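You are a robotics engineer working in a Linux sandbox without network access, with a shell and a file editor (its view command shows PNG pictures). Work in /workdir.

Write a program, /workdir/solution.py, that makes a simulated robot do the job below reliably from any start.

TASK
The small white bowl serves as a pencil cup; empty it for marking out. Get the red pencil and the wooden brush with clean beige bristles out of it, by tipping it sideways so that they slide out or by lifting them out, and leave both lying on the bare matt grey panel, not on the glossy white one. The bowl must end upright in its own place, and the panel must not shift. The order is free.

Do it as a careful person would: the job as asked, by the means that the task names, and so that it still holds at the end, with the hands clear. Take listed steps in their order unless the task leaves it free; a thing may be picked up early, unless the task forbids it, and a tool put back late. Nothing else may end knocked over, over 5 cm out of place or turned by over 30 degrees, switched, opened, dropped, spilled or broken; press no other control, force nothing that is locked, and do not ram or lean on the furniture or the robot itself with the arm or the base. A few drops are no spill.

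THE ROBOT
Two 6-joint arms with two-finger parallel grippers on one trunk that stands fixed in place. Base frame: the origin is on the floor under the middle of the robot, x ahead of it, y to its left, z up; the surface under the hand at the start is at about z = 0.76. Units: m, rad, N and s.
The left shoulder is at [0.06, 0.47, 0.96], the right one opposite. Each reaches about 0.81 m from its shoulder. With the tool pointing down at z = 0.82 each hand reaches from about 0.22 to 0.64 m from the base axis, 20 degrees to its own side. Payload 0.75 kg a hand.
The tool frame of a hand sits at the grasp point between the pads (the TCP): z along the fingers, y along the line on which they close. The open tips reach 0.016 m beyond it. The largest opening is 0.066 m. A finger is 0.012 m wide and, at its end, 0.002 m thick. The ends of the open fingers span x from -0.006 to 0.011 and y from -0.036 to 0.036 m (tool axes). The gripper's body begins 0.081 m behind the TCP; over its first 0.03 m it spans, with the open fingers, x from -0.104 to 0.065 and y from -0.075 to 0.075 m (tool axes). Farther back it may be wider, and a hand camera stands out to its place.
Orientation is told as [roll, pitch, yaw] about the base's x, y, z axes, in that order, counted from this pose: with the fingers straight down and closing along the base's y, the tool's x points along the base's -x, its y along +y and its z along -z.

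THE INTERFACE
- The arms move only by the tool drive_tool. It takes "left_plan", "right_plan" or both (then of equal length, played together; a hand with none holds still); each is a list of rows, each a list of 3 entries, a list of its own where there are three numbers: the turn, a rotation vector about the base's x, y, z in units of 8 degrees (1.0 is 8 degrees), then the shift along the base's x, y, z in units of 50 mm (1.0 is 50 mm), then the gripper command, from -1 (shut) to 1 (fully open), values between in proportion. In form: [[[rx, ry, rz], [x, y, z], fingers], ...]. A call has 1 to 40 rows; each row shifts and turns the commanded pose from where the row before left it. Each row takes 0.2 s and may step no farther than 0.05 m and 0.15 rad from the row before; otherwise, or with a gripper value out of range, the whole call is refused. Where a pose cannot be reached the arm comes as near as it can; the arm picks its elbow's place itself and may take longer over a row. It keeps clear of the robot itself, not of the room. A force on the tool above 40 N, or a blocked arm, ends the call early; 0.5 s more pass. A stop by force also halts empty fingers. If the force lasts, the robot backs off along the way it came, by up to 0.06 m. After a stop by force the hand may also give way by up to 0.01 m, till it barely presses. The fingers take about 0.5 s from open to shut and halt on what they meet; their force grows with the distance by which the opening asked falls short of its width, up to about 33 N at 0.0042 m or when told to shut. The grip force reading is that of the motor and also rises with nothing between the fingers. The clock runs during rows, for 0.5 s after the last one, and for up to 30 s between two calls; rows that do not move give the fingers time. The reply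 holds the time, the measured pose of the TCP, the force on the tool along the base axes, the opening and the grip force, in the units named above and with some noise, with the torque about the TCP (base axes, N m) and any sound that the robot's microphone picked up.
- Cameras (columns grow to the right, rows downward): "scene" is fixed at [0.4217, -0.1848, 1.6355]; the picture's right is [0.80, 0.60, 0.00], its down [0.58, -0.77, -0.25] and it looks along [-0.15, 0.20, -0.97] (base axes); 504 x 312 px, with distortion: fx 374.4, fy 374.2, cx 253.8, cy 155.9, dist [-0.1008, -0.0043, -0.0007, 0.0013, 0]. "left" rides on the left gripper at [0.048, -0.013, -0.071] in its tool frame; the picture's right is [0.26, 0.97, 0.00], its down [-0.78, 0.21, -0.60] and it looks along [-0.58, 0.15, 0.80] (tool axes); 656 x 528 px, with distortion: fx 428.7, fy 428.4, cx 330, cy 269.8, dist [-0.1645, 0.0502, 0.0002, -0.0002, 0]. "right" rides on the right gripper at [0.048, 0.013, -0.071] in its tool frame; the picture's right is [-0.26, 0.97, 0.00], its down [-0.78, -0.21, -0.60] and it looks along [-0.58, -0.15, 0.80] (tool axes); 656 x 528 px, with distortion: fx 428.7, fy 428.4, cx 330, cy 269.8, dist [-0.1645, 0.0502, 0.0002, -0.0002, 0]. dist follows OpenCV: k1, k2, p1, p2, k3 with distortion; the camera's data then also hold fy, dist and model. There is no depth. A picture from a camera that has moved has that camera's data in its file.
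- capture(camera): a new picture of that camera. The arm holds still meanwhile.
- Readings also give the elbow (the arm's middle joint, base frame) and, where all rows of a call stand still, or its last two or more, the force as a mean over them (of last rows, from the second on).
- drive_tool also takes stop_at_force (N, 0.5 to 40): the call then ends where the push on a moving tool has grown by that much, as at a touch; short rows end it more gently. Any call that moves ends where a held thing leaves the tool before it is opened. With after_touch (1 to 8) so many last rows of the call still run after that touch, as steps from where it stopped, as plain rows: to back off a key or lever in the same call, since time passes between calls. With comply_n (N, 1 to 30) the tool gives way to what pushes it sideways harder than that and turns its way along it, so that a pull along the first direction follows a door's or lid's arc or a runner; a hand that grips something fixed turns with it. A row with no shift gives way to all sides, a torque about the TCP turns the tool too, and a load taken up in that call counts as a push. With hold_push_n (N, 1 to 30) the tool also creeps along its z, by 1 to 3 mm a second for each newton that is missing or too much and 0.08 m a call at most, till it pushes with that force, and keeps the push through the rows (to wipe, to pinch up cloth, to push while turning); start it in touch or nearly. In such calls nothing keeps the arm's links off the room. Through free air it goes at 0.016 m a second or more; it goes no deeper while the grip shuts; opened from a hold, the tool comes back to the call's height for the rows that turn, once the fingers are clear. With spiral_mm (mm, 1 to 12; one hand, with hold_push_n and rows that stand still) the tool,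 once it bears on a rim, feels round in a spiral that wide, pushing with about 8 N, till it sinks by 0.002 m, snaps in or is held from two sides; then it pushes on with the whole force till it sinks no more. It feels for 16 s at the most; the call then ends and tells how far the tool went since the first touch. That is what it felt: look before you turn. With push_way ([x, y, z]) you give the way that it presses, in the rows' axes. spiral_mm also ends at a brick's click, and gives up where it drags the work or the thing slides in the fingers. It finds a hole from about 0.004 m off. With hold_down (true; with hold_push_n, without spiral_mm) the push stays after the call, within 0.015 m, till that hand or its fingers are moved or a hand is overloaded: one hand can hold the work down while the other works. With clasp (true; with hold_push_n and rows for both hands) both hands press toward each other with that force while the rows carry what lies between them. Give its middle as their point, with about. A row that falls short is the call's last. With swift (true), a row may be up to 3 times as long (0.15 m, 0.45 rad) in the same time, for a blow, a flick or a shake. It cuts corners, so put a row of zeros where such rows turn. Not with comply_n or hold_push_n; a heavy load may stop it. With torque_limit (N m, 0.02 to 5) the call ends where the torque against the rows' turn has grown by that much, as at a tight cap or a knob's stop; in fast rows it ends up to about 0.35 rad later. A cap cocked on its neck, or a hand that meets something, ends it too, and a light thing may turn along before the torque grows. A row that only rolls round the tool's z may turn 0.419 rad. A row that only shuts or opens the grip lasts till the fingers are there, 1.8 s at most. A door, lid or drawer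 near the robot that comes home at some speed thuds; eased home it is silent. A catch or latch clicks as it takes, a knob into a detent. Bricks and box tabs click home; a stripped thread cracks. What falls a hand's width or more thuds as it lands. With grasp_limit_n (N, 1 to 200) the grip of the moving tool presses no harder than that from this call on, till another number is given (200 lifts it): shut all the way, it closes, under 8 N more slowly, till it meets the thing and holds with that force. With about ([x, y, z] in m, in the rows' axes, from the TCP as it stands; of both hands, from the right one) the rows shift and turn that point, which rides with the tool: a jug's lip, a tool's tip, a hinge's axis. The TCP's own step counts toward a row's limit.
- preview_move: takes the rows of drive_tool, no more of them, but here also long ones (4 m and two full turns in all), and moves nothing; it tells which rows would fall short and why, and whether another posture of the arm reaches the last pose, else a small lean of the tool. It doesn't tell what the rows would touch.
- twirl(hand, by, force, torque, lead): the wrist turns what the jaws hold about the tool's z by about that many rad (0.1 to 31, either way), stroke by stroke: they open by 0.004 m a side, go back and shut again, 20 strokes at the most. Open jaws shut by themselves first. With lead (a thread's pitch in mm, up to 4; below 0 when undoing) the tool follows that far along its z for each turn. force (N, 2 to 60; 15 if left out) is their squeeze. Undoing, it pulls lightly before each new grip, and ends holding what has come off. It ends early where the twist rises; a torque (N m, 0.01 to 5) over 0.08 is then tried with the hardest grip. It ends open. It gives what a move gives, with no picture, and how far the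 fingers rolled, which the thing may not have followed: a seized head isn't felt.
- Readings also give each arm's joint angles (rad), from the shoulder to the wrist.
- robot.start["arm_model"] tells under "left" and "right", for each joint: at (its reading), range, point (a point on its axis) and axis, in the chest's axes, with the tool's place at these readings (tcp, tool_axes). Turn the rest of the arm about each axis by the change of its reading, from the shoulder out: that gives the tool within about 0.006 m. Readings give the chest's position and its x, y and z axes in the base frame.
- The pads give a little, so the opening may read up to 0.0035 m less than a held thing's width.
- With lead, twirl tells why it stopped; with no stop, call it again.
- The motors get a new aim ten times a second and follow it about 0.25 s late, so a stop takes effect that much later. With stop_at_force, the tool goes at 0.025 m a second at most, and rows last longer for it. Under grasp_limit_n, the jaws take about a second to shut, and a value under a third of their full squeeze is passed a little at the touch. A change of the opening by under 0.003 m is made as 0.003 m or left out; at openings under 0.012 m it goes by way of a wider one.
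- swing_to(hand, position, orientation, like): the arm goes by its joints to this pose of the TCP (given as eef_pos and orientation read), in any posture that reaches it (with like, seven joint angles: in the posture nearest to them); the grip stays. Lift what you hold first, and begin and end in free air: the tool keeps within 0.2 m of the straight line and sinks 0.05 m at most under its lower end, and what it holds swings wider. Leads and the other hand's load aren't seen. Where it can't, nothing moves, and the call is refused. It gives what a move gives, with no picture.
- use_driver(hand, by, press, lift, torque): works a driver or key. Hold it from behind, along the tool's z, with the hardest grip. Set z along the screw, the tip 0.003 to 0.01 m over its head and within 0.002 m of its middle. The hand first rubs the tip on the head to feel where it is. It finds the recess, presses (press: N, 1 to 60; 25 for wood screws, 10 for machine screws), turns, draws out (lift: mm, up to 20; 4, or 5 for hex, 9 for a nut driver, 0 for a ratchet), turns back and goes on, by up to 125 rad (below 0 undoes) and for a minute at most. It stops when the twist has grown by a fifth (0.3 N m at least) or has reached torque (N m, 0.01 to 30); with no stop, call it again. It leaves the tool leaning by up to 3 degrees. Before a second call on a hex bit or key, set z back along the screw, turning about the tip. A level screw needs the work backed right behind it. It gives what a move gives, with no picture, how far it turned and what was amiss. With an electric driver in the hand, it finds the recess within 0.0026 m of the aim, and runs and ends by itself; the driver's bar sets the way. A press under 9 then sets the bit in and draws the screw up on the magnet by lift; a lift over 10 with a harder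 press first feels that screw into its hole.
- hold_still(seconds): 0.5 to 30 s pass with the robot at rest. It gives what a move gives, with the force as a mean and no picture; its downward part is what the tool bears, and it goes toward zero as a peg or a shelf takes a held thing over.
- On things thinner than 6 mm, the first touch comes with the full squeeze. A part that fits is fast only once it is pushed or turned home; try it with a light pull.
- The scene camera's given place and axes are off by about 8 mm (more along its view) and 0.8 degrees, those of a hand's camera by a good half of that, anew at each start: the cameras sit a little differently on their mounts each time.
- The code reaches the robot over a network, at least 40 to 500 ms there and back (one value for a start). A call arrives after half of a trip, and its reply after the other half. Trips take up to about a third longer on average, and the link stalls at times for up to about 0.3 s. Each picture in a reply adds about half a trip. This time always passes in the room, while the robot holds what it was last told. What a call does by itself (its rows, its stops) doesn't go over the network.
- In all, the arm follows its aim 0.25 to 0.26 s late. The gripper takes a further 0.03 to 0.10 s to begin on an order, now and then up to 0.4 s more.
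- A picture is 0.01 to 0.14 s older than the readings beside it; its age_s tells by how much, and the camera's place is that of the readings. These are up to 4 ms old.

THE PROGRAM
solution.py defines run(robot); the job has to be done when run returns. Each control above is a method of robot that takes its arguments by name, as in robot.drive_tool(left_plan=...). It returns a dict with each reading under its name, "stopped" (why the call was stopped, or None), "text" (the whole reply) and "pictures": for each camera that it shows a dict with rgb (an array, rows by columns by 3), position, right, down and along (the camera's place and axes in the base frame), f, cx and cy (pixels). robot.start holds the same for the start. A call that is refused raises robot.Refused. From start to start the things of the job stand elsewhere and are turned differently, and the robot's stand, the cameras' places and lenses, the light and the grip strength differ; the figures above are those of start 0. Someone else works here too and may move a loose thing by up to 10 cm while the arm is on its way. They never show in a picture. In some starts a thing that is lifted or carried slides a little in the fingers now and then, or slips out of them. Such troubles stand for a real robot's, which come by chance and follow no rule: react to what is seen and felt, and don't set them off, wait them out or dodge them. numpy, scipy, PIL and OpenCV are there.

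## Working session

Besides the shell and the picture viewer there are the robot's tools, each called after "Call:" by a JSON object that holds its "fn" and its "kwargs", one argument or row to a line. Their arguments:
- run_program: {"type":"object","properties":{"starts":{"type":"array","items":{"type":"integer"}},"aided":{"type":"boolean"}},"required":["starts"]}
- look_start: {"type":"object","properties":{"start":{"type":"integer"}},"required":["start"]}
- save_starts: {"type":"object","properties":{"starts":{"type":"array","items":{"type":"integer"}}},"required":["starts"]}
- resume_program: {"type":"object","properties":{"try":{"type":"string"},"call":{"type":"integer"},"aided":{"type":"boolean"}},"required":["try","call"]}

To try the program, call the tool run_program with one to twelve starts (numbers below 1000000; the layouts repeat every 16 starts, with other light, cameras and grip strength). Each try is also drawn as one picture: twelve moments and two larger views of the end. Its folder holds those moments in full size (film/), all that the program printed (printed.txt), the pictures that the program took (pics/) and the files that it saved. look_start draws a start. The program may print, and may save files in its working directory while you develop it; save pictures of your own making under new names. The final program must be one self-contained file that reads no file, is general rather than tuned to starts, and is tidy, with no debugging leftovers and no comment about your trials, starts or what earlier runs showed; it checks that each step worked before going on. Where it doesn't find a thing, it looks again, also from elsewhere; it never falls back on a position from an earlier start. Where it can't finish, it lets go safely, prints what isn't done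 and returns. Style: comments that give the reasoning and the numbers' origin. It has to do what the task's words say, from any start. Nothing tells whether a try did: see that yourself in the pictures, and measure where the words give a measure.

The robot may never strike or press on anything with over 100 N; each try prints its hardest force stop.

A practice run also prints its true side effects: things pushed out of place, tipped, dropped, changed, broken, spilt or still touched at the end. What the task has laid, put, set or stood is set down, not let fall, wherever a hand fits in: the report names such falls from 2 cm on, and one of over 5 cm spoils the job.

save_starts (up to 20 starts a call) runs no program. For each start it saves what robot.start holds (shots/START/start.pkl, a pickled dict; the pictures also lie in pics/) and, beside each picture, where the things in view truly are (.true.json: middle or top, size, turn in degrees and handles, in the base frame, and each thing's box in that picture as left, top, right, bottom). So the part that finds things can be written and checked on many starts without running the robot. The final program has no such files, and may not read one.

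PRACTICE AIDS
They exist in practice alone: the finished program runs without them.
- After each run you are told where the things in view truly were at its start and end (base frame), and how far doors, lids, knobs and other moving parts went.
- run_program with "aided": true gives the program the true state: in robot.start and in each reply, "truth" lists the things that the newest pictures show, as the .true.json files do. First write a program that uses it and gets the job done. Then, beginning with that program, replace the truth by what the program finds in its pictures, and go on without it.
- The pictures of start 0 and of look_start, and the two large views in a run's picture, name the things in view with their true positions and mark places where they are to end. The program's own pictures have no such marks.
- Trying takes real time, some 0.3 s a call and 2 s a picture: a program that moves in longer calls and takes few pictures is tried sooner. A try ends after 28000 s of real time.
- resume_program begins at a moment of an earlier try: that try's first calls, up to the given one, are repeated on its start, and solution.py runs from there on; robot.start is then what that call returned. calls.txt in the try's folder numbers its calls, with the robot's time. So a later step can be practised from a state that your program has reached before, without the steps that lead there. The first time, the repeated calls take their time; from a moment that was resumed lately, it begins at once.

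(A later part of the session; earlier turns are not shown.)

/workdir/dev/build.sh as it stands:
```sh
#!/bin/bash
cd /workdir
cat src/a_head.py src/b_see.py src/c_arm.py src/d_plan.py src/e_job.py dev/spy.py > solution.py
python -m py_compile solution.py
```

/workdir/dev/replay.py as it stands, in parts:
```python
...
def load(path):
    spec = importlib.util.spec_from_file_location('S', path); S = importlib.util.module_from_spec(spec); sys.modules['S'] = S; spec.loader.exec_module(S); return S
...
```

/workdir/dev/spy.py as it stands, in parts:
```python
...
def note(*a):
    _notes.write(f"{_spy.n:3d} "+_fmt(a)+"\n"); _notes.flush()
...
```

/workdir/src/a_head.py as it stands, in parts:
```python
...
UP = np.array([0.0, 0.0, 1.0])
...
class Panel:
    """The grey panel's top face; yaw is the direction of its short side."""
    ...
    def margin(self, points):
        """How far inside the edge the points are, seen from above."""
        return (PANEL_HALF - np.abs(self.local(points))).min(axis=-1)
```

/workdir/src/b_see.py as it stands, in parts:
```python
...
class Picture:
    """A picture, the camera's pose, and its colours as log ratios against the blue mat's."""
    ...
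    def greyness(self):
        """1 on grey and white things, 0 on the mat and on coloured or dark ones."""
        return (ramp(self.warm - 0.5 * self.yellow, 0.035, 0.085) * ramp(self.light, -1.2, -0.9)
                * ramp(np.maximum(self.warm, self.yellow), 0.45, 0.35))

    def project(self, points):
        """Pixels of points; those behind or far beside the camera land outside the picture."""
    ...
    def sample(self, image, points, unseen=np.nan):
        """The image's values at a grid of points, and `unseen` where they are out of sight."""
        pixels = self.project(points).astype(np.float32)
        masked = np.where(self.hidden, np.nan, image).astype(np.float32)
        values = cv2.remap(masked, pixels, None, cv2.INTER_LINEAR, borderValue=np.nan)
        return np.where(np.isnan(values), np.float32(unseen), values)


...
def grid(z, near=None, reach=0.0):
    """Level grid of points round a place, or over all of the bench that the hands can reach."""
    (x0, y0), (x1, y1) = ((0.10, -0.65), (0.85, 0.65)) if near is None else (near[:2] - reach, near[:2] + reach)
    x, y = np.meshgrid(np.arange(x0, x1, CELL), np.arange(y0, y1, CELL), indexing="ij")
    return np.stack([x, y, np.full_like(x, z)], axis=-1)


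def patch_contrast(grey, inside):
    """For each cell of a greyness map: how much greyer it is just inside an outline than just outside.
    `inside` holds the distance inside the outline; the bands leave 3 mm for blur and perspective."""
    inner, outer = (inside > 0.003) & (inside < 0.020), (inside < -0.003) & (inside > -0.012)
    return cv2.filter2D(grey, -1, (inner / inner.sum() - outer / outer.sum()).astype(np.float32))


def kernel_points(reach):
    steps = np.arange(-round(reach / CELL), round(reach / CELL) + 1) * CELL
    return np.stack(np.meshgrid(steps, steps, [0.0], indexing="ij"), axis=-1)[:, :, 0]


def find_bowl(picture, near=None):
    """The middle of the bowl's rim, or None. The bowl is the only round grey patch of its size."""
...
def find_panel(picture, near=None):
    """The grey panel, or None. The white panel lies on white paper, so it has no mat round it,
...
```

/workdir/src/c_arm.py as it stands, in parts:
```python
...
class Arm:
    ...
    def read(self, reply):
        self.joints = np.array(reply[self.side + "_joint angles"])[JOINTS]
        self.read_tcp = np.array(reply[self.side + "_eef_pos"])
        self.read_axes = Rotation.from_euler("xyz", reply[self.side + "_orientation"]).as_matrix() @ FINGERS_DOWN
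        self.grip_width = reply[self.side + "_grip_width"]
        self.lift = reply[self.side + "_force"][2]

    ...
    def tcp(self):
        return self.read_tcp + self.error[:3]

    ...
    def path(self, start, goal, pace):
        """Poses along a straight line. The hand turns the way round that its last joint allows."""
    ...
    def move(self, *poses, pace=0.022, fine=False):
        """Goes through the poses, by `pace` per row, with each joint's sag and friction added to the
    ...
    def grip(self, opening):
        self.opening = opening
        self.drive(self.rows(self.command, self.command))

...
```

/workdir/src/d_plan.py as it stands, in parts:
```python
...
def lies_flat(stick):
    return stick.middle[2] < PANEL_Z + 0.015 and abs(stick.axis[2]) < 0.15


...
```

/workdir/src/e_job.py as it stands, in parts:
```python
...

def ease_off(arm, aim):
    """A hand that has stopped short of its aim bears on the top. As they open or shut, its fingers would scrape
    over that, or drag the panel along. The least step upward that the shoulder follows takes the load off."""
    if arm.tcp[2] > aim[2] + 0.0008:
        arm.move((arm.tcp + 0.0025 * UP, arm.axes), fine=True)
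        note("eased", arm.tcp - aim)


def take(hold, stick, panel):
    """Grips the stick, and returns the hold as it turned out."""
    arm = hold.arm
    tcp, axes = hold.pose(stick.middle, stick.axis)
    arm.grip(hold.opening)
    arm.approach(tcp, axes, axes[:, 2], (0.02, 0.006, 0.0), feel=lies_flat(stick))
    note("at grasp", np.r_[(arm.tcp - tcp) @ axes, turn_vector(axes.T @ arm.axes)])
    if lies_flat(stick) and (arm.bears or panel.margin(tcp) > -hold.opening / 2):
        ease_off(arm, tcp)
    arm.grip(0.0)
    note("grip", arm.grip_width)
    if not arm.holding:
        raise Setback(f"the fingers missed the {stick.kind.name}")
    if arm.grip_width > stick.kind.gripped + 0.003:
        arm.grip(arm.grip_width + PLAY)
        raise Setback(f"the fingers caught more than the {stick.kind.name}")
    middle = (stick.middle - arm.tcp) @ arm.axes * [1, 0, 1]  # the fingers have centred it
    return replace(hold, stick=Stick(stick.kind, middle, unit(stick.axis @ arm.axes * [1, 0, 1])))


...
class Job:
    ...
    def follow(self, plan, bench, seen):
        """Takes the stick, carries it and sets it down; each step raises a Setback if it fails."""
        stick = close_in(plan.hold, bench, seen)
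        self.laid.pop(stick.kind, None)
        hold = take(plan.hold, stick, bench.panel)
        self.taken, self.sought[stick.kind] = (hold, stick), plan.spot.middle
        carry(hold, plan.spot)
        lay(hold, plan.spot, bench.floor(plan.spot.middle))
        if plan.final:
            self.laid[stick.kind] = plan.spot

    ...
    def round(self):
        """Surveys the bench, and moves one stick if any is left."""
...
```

View /workdir/runs/037_start152/film.png

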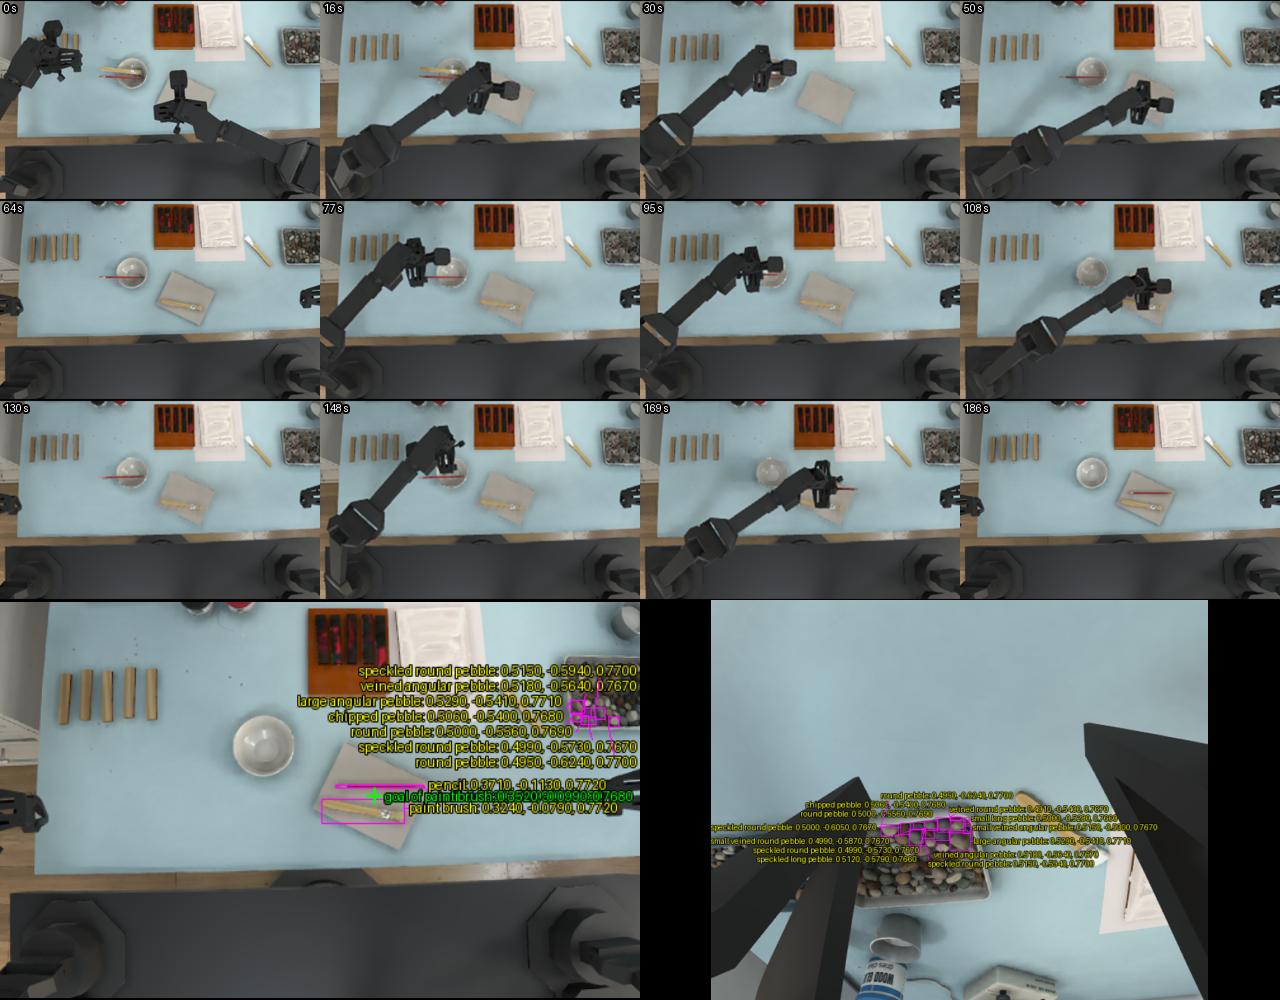

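View /workdir/runs/037_start156/film.png

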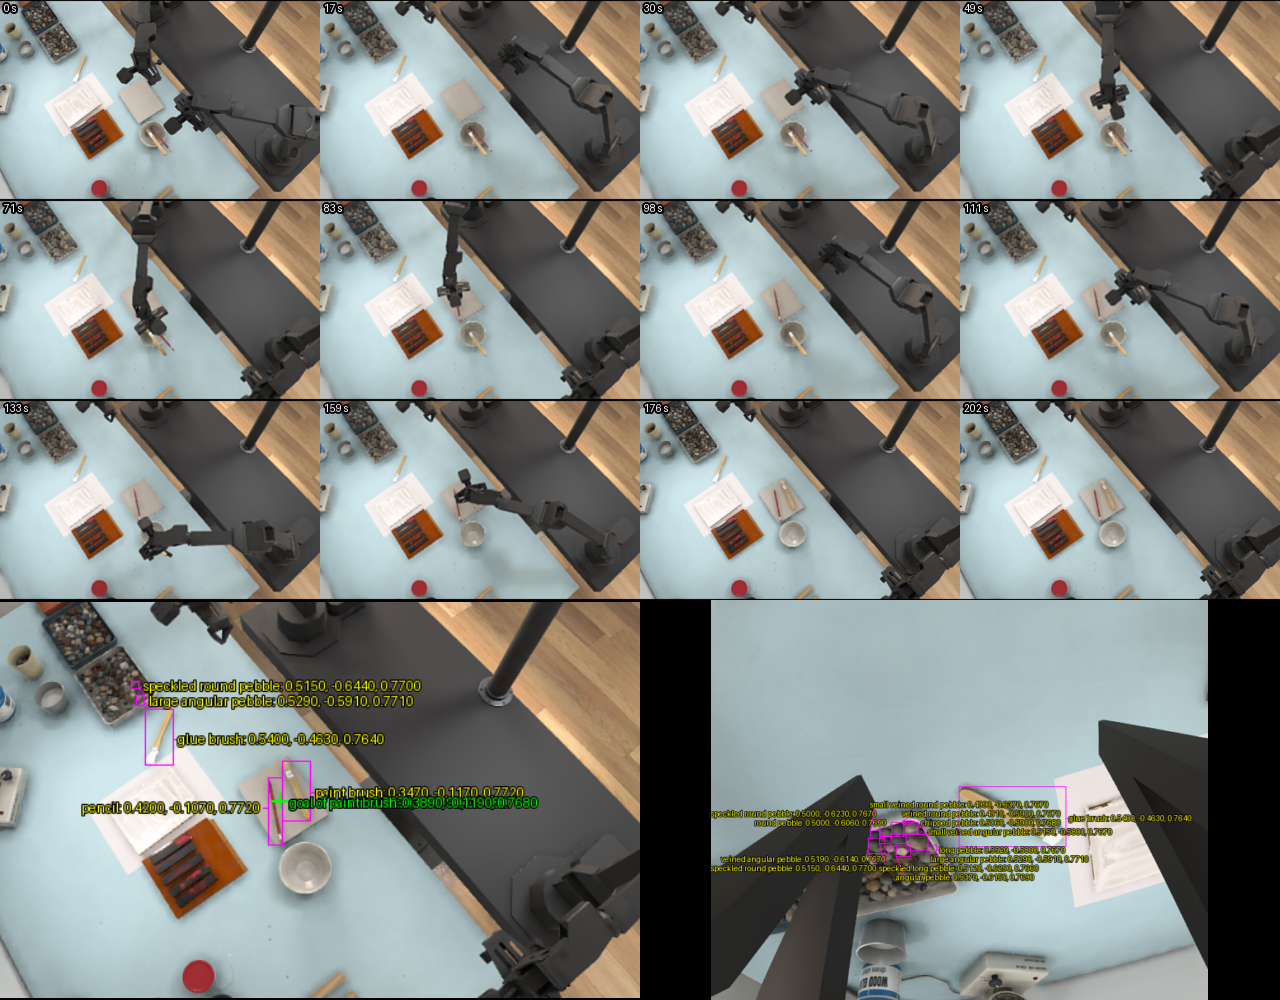

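```bash
cd /workdir && sed -n 55,70p runs/037_start152/calls.txt; python - <<'E'
import json, glob, numpy as np, sys
from PIL import Image
sys.path.insert(0,'dev'); import final_v4 as S
for f in sorted(glob.glob('runs/037_start156/pics/*_scene.png')):
    d=json.load(open(f[:-4]+'.json')); d['rgb']=np.array(Image.open(f).convert('RGB')); P=S.Picture(d)
    b,p=S.find_bowl(P),S.find_panel(P); print(f,b,p)
    pts=S.grid(S.PANEL_Z); grey=P.sample(P.greyness(),pts,0.5)
    sc=[(S.patch_contrast(grey,S.Panel(np.zeros(3),y).margin(S.kernel_points(0.135))).max(),round(np.degrees(y))) for y in np.radians(np.arange(0,180,3))]
    print(max(sc))
Image.fromarray(np.hstack([d['rgb'],np.repeat((P.greyness()*255).astype(np.uint8)[...,None],3,2)])).resize((1512,468)).save('view/g156.png')
E
dev/build.sh
```

```text
55 101.5 s drive_tool
56 103.3 s drive_tool
57 105.0 s drive_tool
58 106.5 s drive_tool
59 107.9 s drive_tool
60 110.1 s drive_tool
61 114.6 s drive_tool
62 117.2 s drive_tool
63 119.4 s drive_tool
64 121.0 s drive_tool
65 122.4 s drive_tool
66 123.7 s drive_tool
67 125.7 s drive_tool
68 127.0 s drive_tool
69 130.4 s drive_tool
70 131.5 s swing_to
runs/037_start156/pics/000_scene.png None None
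(np.float32(0.43353242), 90)
runs/037_start156/pics/006_scene.png None None
(np.float32(0.3276917), 0)
runs/037_start156/pics/059_scene.png None None
(np.float32(0.31345448), 90)
runs/037_start156/pics/111_scene.png None None
(np.float32(0.30716506), 90)
```

View /workdir/view/g156.png

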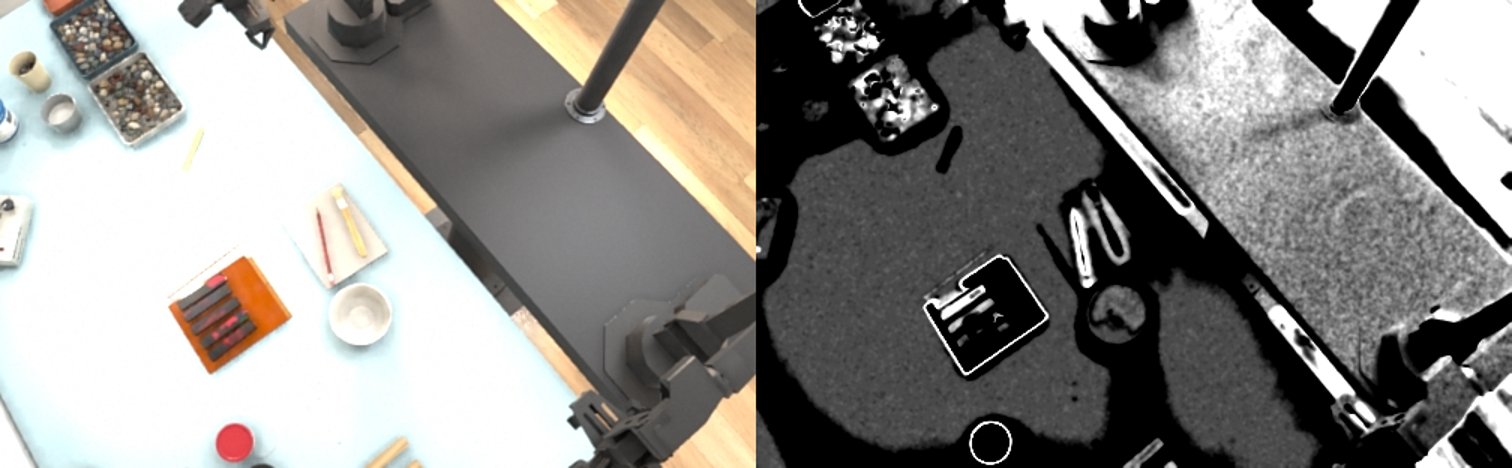

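Call:
{"fn": "run_program", "kwargs": {
  "starts": [152,156],
  "aided": true
}}

```text
start 152: the program ran to its end; ended at 117 s after 65 calls; force stops 0; side effects: none; picture: runs/038_start152/film.png
truly, at the start (base frame, m): pencil middle [0.435, 0.149, 0.81], turned -90.0 degrees; bare panel top [0.352, -0.099, 0.768], turned 150.0 degrees; paint brush middle [0.46, 0.149, 0.809], turned -93.0 degrees; bare panel middle [0.352, -0.099, 0.764], turned 152.0 degrees; unpainted slat middle [0.58, 0.35, 0.764], turned -89.0 degrees; small bowl middle [0.45, 0.11, 0.786], turned -90.0 degrees; unpainted slat middle [0.586, 0.398, 0.764], turned -90.0 degrees; unpainted slat middle [0.58, 0.446, 0.764], turned -87.0 degrees; unpainted slat middle [0.586, 0.494, 0.764], turned -90.0 degrees; unpainted slat middle [0.58, 0.542, 0.764], turned -91.0 degrees; lid middle [0.78, 0.25, 0.806], turned -90.0 degrees; black paint pot middle [0.78, 0.25, 0.784], turned -90.0 degrees; lid middle [0.78, 0.16, 0.806], turned -90.0 degrees; red paint pot middle [0.78, 0.16, 0.784], turned -90.0 degrees; painted board middle [0.655, -0.064, 0.764], turned -91.0 degrees; pink-and-green slat middle [0.682, -0.039, 0.772], turned -90.0 degrees
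truly, at the end (base frame, m): pencil middle [0.36, -0.105, 0.772], turned -96.0 degrees; bare panel top [0.352, -0.099, 0.768], turned 150.0 degrees; paint brush middle [0.314, -0.081, 0.772], turned -101.0 degrees; veined round pebble middle [0.491, -0.54, 0.767], turned 66.0 degrees; small long pebble middle [0.5, -0.528, 0.766], turned -166.0 degrees; round pebble middle [0.5, -0.556, 0.769], turned -29.0 degrees; chipped pebble middle [0.506, -0.54, 0.768], turned 111.0 degrees; small veined angular pebble middle [0.515, -0.53, 0.767], turned 22.0 degrees; speckled round pebble middle [0.499, -0.573, 0.767], turned -142.0 degrees; small veined round pebble middle [0.499, -0.587, 0.767], turned -80.0 degrees; large angular pebble middle [0.529, -0.541, 0.771], turned -136.0 degrees; veined angular pebble middle [0.518, -0.564, 0.767], turned 40.0 degrees; speckled long pebble middle [0.512, -0.579, 0.766], turned 34.0 degrees; speckled round pebble middle [0.5, -0.605, 0.767], turned 147.0 degrees; speckled round pebble middle [0.515, -0.594, 0.77], turned -163.0 degrees; round pebble middle [0.495, -0.624, 0.77], turned 125.0 degrees
The pencil lies on the grey panel.
The brush lies on the grey panel.

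start 156: the program ran to its end; ended at 201 s after 95 calls; force stops 0; side effects: none; picture: runs/038_start156/film.png
truly, at the start (base frame, m): pencil middle [0.435, 0.099, 0.81], turned -90.0 degrees; bare panel top [0.389, -0.119, 0.768], turned -6.0 degrees; paint brush middle [0.46, 0.099, 0.809], turned -93.0 degrees; bare panel middle [0.389, -0.119, 0.764], turned -4.0 degrees; small bowl middle [0.45, 0.06, 0.786], turned -90.0 degrees; unpainted slat middle [0.58, 0.3, 0.764], turned -89.0 degrees; painted board middle [0.655, -0.114, 0.764], turned -91.0 degrees; pink-and-green slat middle [0.682, -0.088, 0.772], turned -90.0 degrees; red-streaked slat middle [0.682, -0.122, 0.772], turned -92.0 degrees; blue-dabbed slat middle [0.681, -0.155, 0.772], turned -91.0 degrees; red-blotched slat middle [0.682, -0.059, 0.772], turned -88.0 degrees; red-tipped slat middle [0.677, -0.182, 0.772], turned -92.0 degrees; unpainted slat middle [0.586, 0.348, 0.764], turned -90.0 degrees; paper sheet middle [0.65, -0.3, 0.76], its own corners [[0.502, -0.195, 0.76], [0.502, -0.405, 0.761], [0.798, -0.405, 0.761], [0.799, -0.195, 0.76]], 100% lying open; glued panel middle [0.657, -0.293, 0.764], turned -88.0 degrees; unpainted slat middle [0.58, 0.396, 0.764], turned -87.0 degrees
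truly, at the end (base frame, m): pencil middle [0.416, -0.119, 0.772], turned -75.0 degrees; bare panel top [0.389, -0.119, 0.768], turned -6.0 degrees; paint brush middle [0.358, -0.114, 0.772], turned -72.0 degrees; veined round pebble middle [0.491, -0.59, 0.767], turned 66.0 degrees; chipped pebble middle [0.506, -0.59, 0.768], turned 111.0 degrees; round pebble middle [0.5, -0.606, 0.769], turned -29.0 degrees; small veined angular pebble middle [0.515, -0.58, 0.767], turned 22.0 degrees; glue brush middle [0.54, -0.463, 0.764], turned 38.0 degrees; speckled round pebble middle [0.5, -0.623, 0.767], turned -142.0 degrees; large angular pebble middle [0.529, -0.591, 0.771], turned -136.0 degrees; veined angular pebble middle [0.519, -0.614, 0.767], turned 40.0 degrees; small veined round pebble middle [0.499, -0.637, 0.767], turned -80.0 degrees; speckled long pebble middle [0.512, -0.629, 0.766], turned 34.0 degrees; long pebble middle [0.552, -0.58, 0.767], turned 14.0 degrees; speckled round pebble middle [0.515, -0.644, 0.77], turned -163.0 degrees; angular pebble middle [0.537, -0.615, 0.769], turned -60.0 degrees
The pencil lies on the grey panel.
The brush lies on the grey panel.
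The panel is NOT in its place, but 0.01 m from it.
```

```bash
cd /workdir && ls shots | wc -l; ls shots | sort -n | tr '\n' ' '; cat > dev/t_ease.py <<'E'
import sys, pickle, numpy as np, os
out=[]
for run in sys.argv[1:]:
    if not os.path.exists(run + '/notes.txt') or not os.path.exists(run + '/log.pkl'): continue
    notes = open(run + '/notes.txt').read().split('\n')
    if not any('eased' in l for l in notes): continue
    start, log = pickle.load(open(run + '/log.pkl', 'rb'))
    for i,l in enumerate(notes):
        if 'eased' in l:
            n=int(l.split()[0]); s=list(log[n-1][1])[0].split('_')[0]
            if log[n-2][0]!='drive_tool': continue
            a,b=log[n-2][2],log[n-1][2]
            out.append((b[s+'_joint angles'][3],run[5:],n,'lay' if 'release' in notes[i-1] else 'take',a[s+'_force'],b[s+'_force'],round(np.linalg.norm(a[s+'_force'])),round(np.linalg.norm(b[s+'_force'])), round((b[s+'_eef_pos'][2]-a[s+'_eef_pos'][2])*1e3,1)))
for o in sorted(out): print(*o)
E
python dev/t_ease.py runs/02[4-9]* runs/03*; grep -E 'plan|release|eased' runs/038_start152/notes.txt | cut -c1-160
```

```text
56
0 1 2 3 4 5 6 7 8 9 10 11 12 13 14 15 16 17 18 19 20 21 22 23 24 25 26 27 28 29 30 31 32 33 34 35 36 37 38 39 40 41 42 43 44 45 46 47 48 49 50 51 52 53 54 55 0.691 033_start117 31 lay [-13.5, 25.4, 6.2] [-3.7, 8.5, -5.6] 29 11 5.1
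0.709 038_start152 60 lay [-15.9, 29.4, 3.9] [-4.7, 9.1, -5.9] 34 12 5.4
0.717 034_start69 31 lay [-14.9, 28.3, 4.8] [11.4, -22.8, -9.5] 32 27 -0.6
0.723 027_start0 34 lay [1.6, -5.1, 3.3] [5.2, -15.2, -7.8] 6 18 0.5
0.724 026_start16 65 lay [-1.4, 1.0, 4.5] [1.8, -9.0, -8.0] 5 12 -0.1
0.724 029_start999999 34 lay [4.2, -7.5, 3.5] [-1.2, 1.3, -7.7] 9 8 3.7
0.752 028_start999999 31 lay [-17.0, 27.0, 2.2] [-4.2, 5.8, 0.9] 32 7 0.0
0.761 026_start69 34 lay [-4.0, 9.1, 10.1] [-0.5, -0.8, -5.1] 14 5 -0.7
0.761 028_start16 31 lay [1.3, -5.2, 5.7] [6.6, -21.0, -8.3] 8 24 -2.1
0.766 027_start69 34 lay [-5.0, 11.8, 6.0] [15.1, -29.1, -9.5] 14 34 -0.7
0.771 038_start152 31 lay [1.5, -1.9, 5.5] [-4.0, 7.5, -7.3] 6 11 5.4
0.777 029_start7 113 lay [-13.1, 28.8, 4.5] [5.8, -18.6, -6.2] 32 20 6.0
0.782 035_start16 91 take [1.4, 4.4, 11.5] [6.3, 16.3, -6.7] 12 19 0.8
0.801 026_start56 34 lay [16.1, -22.4, 10.3] [16.3, -23.0, 10.2] 29 30 -0.1
0.805 028_start56 31 lay [5.8, -6.4, 5.0] [3.6, -4.6, 0.9] 10 6 -0.9
0.878 028_start56 60 lay [1.9, -4.1, 4.8] [3.7, -8.8, -8.4] 7 13 -2.7
0.885 028_start12 72 lay [-12.3, 21.2, 4.1] [6.4, -11.1, -6.2] 25 14 2.6
0.953 035_start117 92 take [8.3, 18.6, 13.9] [11.5, 25.4, -4.1] 25 28 0.2
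0.984 029_start56 65 lay [0.3, -0.3, 5.6] [13.1, -25.6, -7.0] 6 30 0.6
1.059 035_start100 136 take [5.6, 5.9, 12.4] [-10.6, -23.1, 4.2] 15 26 0.1
1.216 026_start12 111 lay [-12.5, -13.6, 3.8] [5.7, 6.0, -7.1] 19 11 5.5
1.276 034_start132 61 lay [-12.4, -10.3, 4.6] [-1.6, -1.8, -8.3] 17 9 3.8
1.337 034_start143 76 lay [1.9, -4.0, 5.5] [10.0, -18.8, -6.2] 7 22 4.4
1.351 027_start12 55 take [-12.5, -11.8, 6.4] [1.8, 3.1, -8.8] 18 10 0.8
1.37 035_start100 59 lay [-8.6, 14.0, 3.9] [4.7, -6.5, -7.8] 17 11 4.8
1.372 027_start4 82 lay [-9.4, 14.1, 3.2] [-7.9, 13.6, 2.4] 17 16 0.2
1.389 026_start999999 98 lay [2.9, 3.1, 6.3] [-0.9, -1.2, -9.9] 8 10 2.5
1.477 034_start999999 89 lay [-5.2, 8.4, 4.4] [1.4, -3.9, -6.8] 11 8 6.6
1.492 035_start100 104 take [-0.3, 2.8, 10.7] [1.8, -2.1, -7.3] 11 8 0.4
1.501 027_start69 66 lay [-0.9, 1.1, 5.4] [4.2, -6.7, -8.6] 6 12 3.6
1.506 034_start69 60 lay [2.4, -4.7, 5.9] [3.6, -3.9, -8.5] 8 10 0.8
1.517 035_start117 65 lay [2.5, -4.7, 8.1] [4.7, -9.1, -8.4] 10 13 -1.0
1.552 038_start156 81 lay [2.6, 1.9, 6.0] [4.7, 4.3, -7.6] 7 10 8.1
1.642 026_start7 187 lay [-2.2, -0.9, 12.9] [5.7, 10.2, -6.6] 13 13 0.3
1.653 026_start7 219 lay [-5.9, -3.3, 21.6] [-1.5, 0.8, -1.3] 23 2 0.2
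1.681 026_start7 142 lay [0.6, 3.5, 17.6] [5.9, 9.9, -3.5] 18 12 0.2
1.709 027_start2 34 lay [-3.2, -2.6, 4.7] [6.2, 6.3, -7.9] 6 12 6.1
1.726 028_start12 31 lay [3.5, 2.4, 5.8] [10.9, 11.0, -5.6] 7 16 5.7
1.74 026_start0 98 lay [-1.4, -1.0, 6.3] [7.7, 9.3, -8.5] 7 15 3.6
1.765 026_start7 283 take [4.9, 2.9, 17.7] [12.5, 9.3, -8.2] 19 18 0.5
1.848 026_start10 65 lay [3.9, 2.2, 6.7] [7.4, 5.4, -9.1] 8 13 4.1
1.915 027_start7 34 lay [2.3, 1.4, 7.2] [9.2, 5.9, -8.7] 8 14 4.2
  5 plan [left c=1.7 final=True s=-8 way=1 lean=-15 -> [bru [321.9 -75.7 772. ] yaw 78.0 rise 0.0]]
 15 plan [left c=1.8 final=True s=-8 way=1 lean=-15 -> [bru [318.9 -85.3 772. ] yaw 76.5 rise 0.0]]
 30 at release [0.5 0.1 2. ] [bru [319.4 -85.2 785.5] yaw 76.6 rise 0.1]
 31 eased [ 0.4 -2.5  7.4]
 36 plan [left c=3.1 final=True s=-16 way=1 lean=-30 -> [pen [ 364.3 -111.3  771.8] yaw 88.0 rise 0.0]]
 44 plan [left c=2.0 final=True s=-7 way=1 lean=-25 -> [pen [ 355.5 -104.8  771.8] yaw 81.8 rise 0.0]]
 59 at release [ 1.5 -0.2  2.4] [pen [ 356.8 -105.   787.2] yaw 82.3 rise -0.3]
 60 eased [ 3.1 -2.   7.8]
```

Call:
{"fn": "save_starts", "kwargs": {
  "starts": [2000,2004,2005,2015,2016,2020,2021,2031,2032,2036,2037,2047,2048,2052,2053,2063,2064,2068,2069,2079]
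}}

```text
shots/2000: start.pkl, pics/000_scene.true.json, pics/000_right.true.json, pics/000_left.true.json
shots/2004: start.pkl, pics/000_scene.true.json, pics/000_right.true.json, pics/000_left.true.json
shots/2005: start.pkl, pics/000_scene.true.json, pics/000_right.true.json, pics/000_left.true.json
shots/2015: start.pkl, pics/000_scene.true.json, pics/000_right.true.json, pics/000_left.true.json
shots/2016: start.pkl, pics/000_scene.true.json, pics/000_right.true.json, pics/000_left.true.json
shots/2020: start.pkl, pics/000_scene.true.json, pics/000_right.true.json, pics/000_left.true.json
shots/2021: start.pkl, pics/000_scene.true.json, pics/000_right.true.json, pics/000_left.true.json
shots/2031: start.pkl, pics/000_scene.true.json, pics/000_right.true.json, pics/000_left.true.json
shots/2032: start.pkl, pics/000_scene.true.json, pics/000_right.true.json, pics/000_left.true.json
shots/2036: start.pkl, pics/000_scene.true.json, pics/000_right.true.json, pics/000_left.true.json
shots/2037: start.pkl, pics/000_scene.true.json, pics/000_right.true.json, pics/000_left.true.json
shots/2047: start.pkl, pics/000_scene.true.json, pics/000_right.true.json, pics/000_left.true.json
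shots/2048: start.pkl, pics/000_scene.true.json, pics/000_right.true.json, pics/000_left.true.json
shots/2052: start.pkl, pics/000_scene.true.json, pics/000_right.true.json, pics/000_left.true.json
shots/2053: start.pkl, pics/000_scene.true.json, pics/000_right.true.json, pics/000_left.true.json
shots/2063: start.pkl, pics/000_scene.true.json, pics/000_right.true.json, pics/000_left.true.json
shots/2064: start.pkl, pics/000_scene.true.json, pics/000_right.true.json, pics/000_left.true.json
shots/2068: start.pkl, pics/000_scene.true.json, pics/000_right.true.json, pics/000_left.true.json
shots/2069: start.pkl, pics/000_scene.true.json, pics/000_right.true.json, pics/000_left.true.json
shots/2079: start.pkl, pics/000_scene.true.json, pics/000_right.true.json, pics/000_left.true.json
```

```bash
cd /workdir && python - <<'E'
def sub(f,a,b):
    s=open(f).read(); assert s.count(a)==1,(f,a,s.count(a)); open(f,'w').write(s.replace(a,b))
f='src/e_job.py'
sub(f,'''def ease_off(arm, aim):
    """A hand that has stopped short of its aim bears on the top. As they open or shut, its fingers would scrape
    over that, or drag the panel along. The least step upward that the shoulder follows takes the load off."""
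    if arm.tcp[2] > aim[2] + 0.0008:
        arm.move((arm.tcp + 0.0025 * UP, arm.axes), fine=True)
        note("eased", arm.tcp - aim)


def take(hold, stick, panel):''','''def ease_off(arm):
    """Fingers that bear on the top would scrape over it as they open or shut, or drag the panel along.
    The least step upward that the shoulder follows takes the load off."""
    if arm.bears:
        arm.move((arm.tcp + 0.0025 * UP, arm.axes), fine=True)
        note("eased", arm.tcp)


def take(hold, stick):''')
sub(f,'''    if lies_flat(stick) and (arm.bears or panel.margin(tcp) > -hold.opening / 2):
        ease_off(arm, tcp)
''','''    if lies_flat(stick):
        ease_off(arm)
''')
sub(f,'''    ease_off(arm, tcp)
    arm.grip(hold.opening)''','''    ease_off(arm)
    arm.grip(hold.opening)''')
sub(f,'take(plan.hold, stick, bench.panel)','take(plan.hold, stick)')
E
dev/build.sh
cat > dev/t_expo.py <<'E'
"""Exposure of all stored scene pictures, and how much of the hand-over zone counts as bare mat."""
import sys, glob, json, os, re
os.environ['OMP_NUM_THREADS']=os.environ['OPENBLAS_NUM_THREADS']='1'
import numpy as np
from PIL import Image
from multiprocessing import Pool
sys.path.insert(0,'dev'); import final_v4 as S
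def one(item):
    n,f=item
    d=json.load(open(f[:-4]+'.json')); d['rgb']=np.array(Image.open(f).convert('RGB')); P=S.Picture(d)
    pts=S.grid(S.TABLE_Z,np.array([0.30,0.09]),0.07)
    mat=(P.greyness()<0.5)&(np.maximum(P.warm,P.yellow)<0.2)&(P.light>-0.65)
    v=P.sample(mat,pts); sat=P.sample(d['rgb'].min(axis=2)>=248,S.grid(S.TABLE_Z,np.array([0.45,0.0]),0.22))
    blue=P.sample(d['rgb'][...,2]>=253,S.grid(S.TABLE_Z,np.array([0.45,0.0]),0.22))
    return n,f,float(np.nanmean(v)) if np.isfinite(v).any() else np.nan,float(np.nanmean(sat)),float(np.nanmean(blue)),S.find_bowl(P) is not None,S.find_panel(P) is not None
if __name__=='__main__':
    items={}
    for r in sorted(glob.glob('shots/*')): items[int(r.split('/')[1])]=r+'/pics/000_scene.png'
    for r in sorted(glob.glob('runs/*_start*')):
        sc=sorted(glob.glob(r+'/pics/*_scene.png'))
        if len(sc)>1 and int(r[5:8])>=24: items[int(r.split('start')[1])]=sc[1]
    with Pool(3) as p: res=p.map(one,list(items.items()))
    print(len(res))
    for r in sorted(res,key=lambda r:-r[4])[:14]: print(r[0],r[1],np.round(r[2:5],2),r[5:])
    print()
    for r in sorted([r for r in res if np.isfinite(r[2])],key=lambda r:r[2])[:12]: print(r[0],r[1],np.round(r[2:5],2),r[5:])
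E
python dev/t_expo.py 2>&1 | grep -v Warn
```

```text
126
156 runs/038_start156/pics/006_scene.png [1.   0.52 0.63] (False, False)
3 shots/3/pics/000_scene.png [0.49 0.08 0.04] (True, True)
9 runs/026_start9/pics/006_scene.png [0.99 0.03 0.02] (True, True)
2004 shots/2004/pics/000_scene.png [1.   0.01 0.01] (True, True)
37 shots/37/pics/000_scene.png [0.96 0.02 0.01] (True, False)
100 runs/035_start100/pics/006_scene.png [1.   0.01 0.  ] (True, True)
95 runs/031_start95/pics/006_scene.png [1. 0. 0.] (True, True)
55 shots/55/pics/000_scene.png [1. 0. 0.] (True, True)
5 shots/5/pics/000_scene.png [0.83 0.   0.  ] (True, True)
38 shots/38/pics/000_scene.png [1. 0. 0.] (True, True)
143 runs/035_start143/pics/006_scene.png [1. 0. 0.] (True, True)
19 shots/19/pics/000_scene.png [1. 0. 0.] (True, False)
39 shots/39/pics/000_scene.png [1. 0. 0.] (True, True)
132 runs/034_start132/pics/006_scene.png [0.92 0.03 0.  ] (True, True)

158 runs/037_start158/pics/006_scene.png [0.2  0.01 0.  ] (True, True)
3 shots/3/pics/000_scene.png [0.49 0.08 0.04] (True, True)
54 shots/54/pics/000_scene.png [0.49 0.   0.  ] (True, False)
2069 shots/2069/pics/000_scene.png [0.77 0.   0.  ] (True, True)
2021 shots/2021/pics/000_scene.png [0.8 0.  0. ] (True, True)
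148 runs/032_start148/pics/006_scene.png [0.81 0.   0.  ] (True, True)
2068 shots/2068/pics/000_scene.png [0.82 0.   0.  ] (True, True)
5 shots/5/pics/000_scene.png [0.83 0.   0.  ] (True, True)
52 shots/52/pics/000_scene.png [0.87 0.   0.  ] (True, False)
80 runs/030_start80/pics/006_scene.png [0.87 0.   0.  ] (True, True)
82 runs/030_start82/pics/006_scene.png [0.91 0.   0.  ] (True, True)
132 runs/034_start132/pics/006_scene.png [0.92 0.03 0.  ] (True, True)
```

```bash
cd /workdir && python - <<'E'
import json, numpy as np, sys, cv2
from PIL import Image
sys.path.insert(0,'dev'); import final_v4 as S
rows=[]
for f in ['runs/037_start158/pics/006_scene.png','shots/3/pics/000_scene.png','shots/2069/pics/000_scene.png']:
    d=json.load(open(f[:-4]+'.json')); d['rgb']=np.array(Image.open(f).convert('RGB')); P=S.Picture(d)
    mat=(P.greyness()<0.5)&(np.maximum(P.warm,P.yellow)<0.2)&(P.light>-0.65)
    im=np.repeat((mat*200).astype(np.uint8)[...,None],3,2).copy()
    q=P.project(np.array([[0.23,0.02,0.76],[0.37,0.02,0.76],[0.37,0.16,0.76],[0.23,0.16,0.76]])).astype(np.int32)
    cv2.polylines(im,[q],True,(255,0,0),1)
    rows.append(np.hstack([d['rgb'],im]))
Image.fromarray(np.vstack(rows)).save('view/glare.png')
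E
```

```text
(no output)
```

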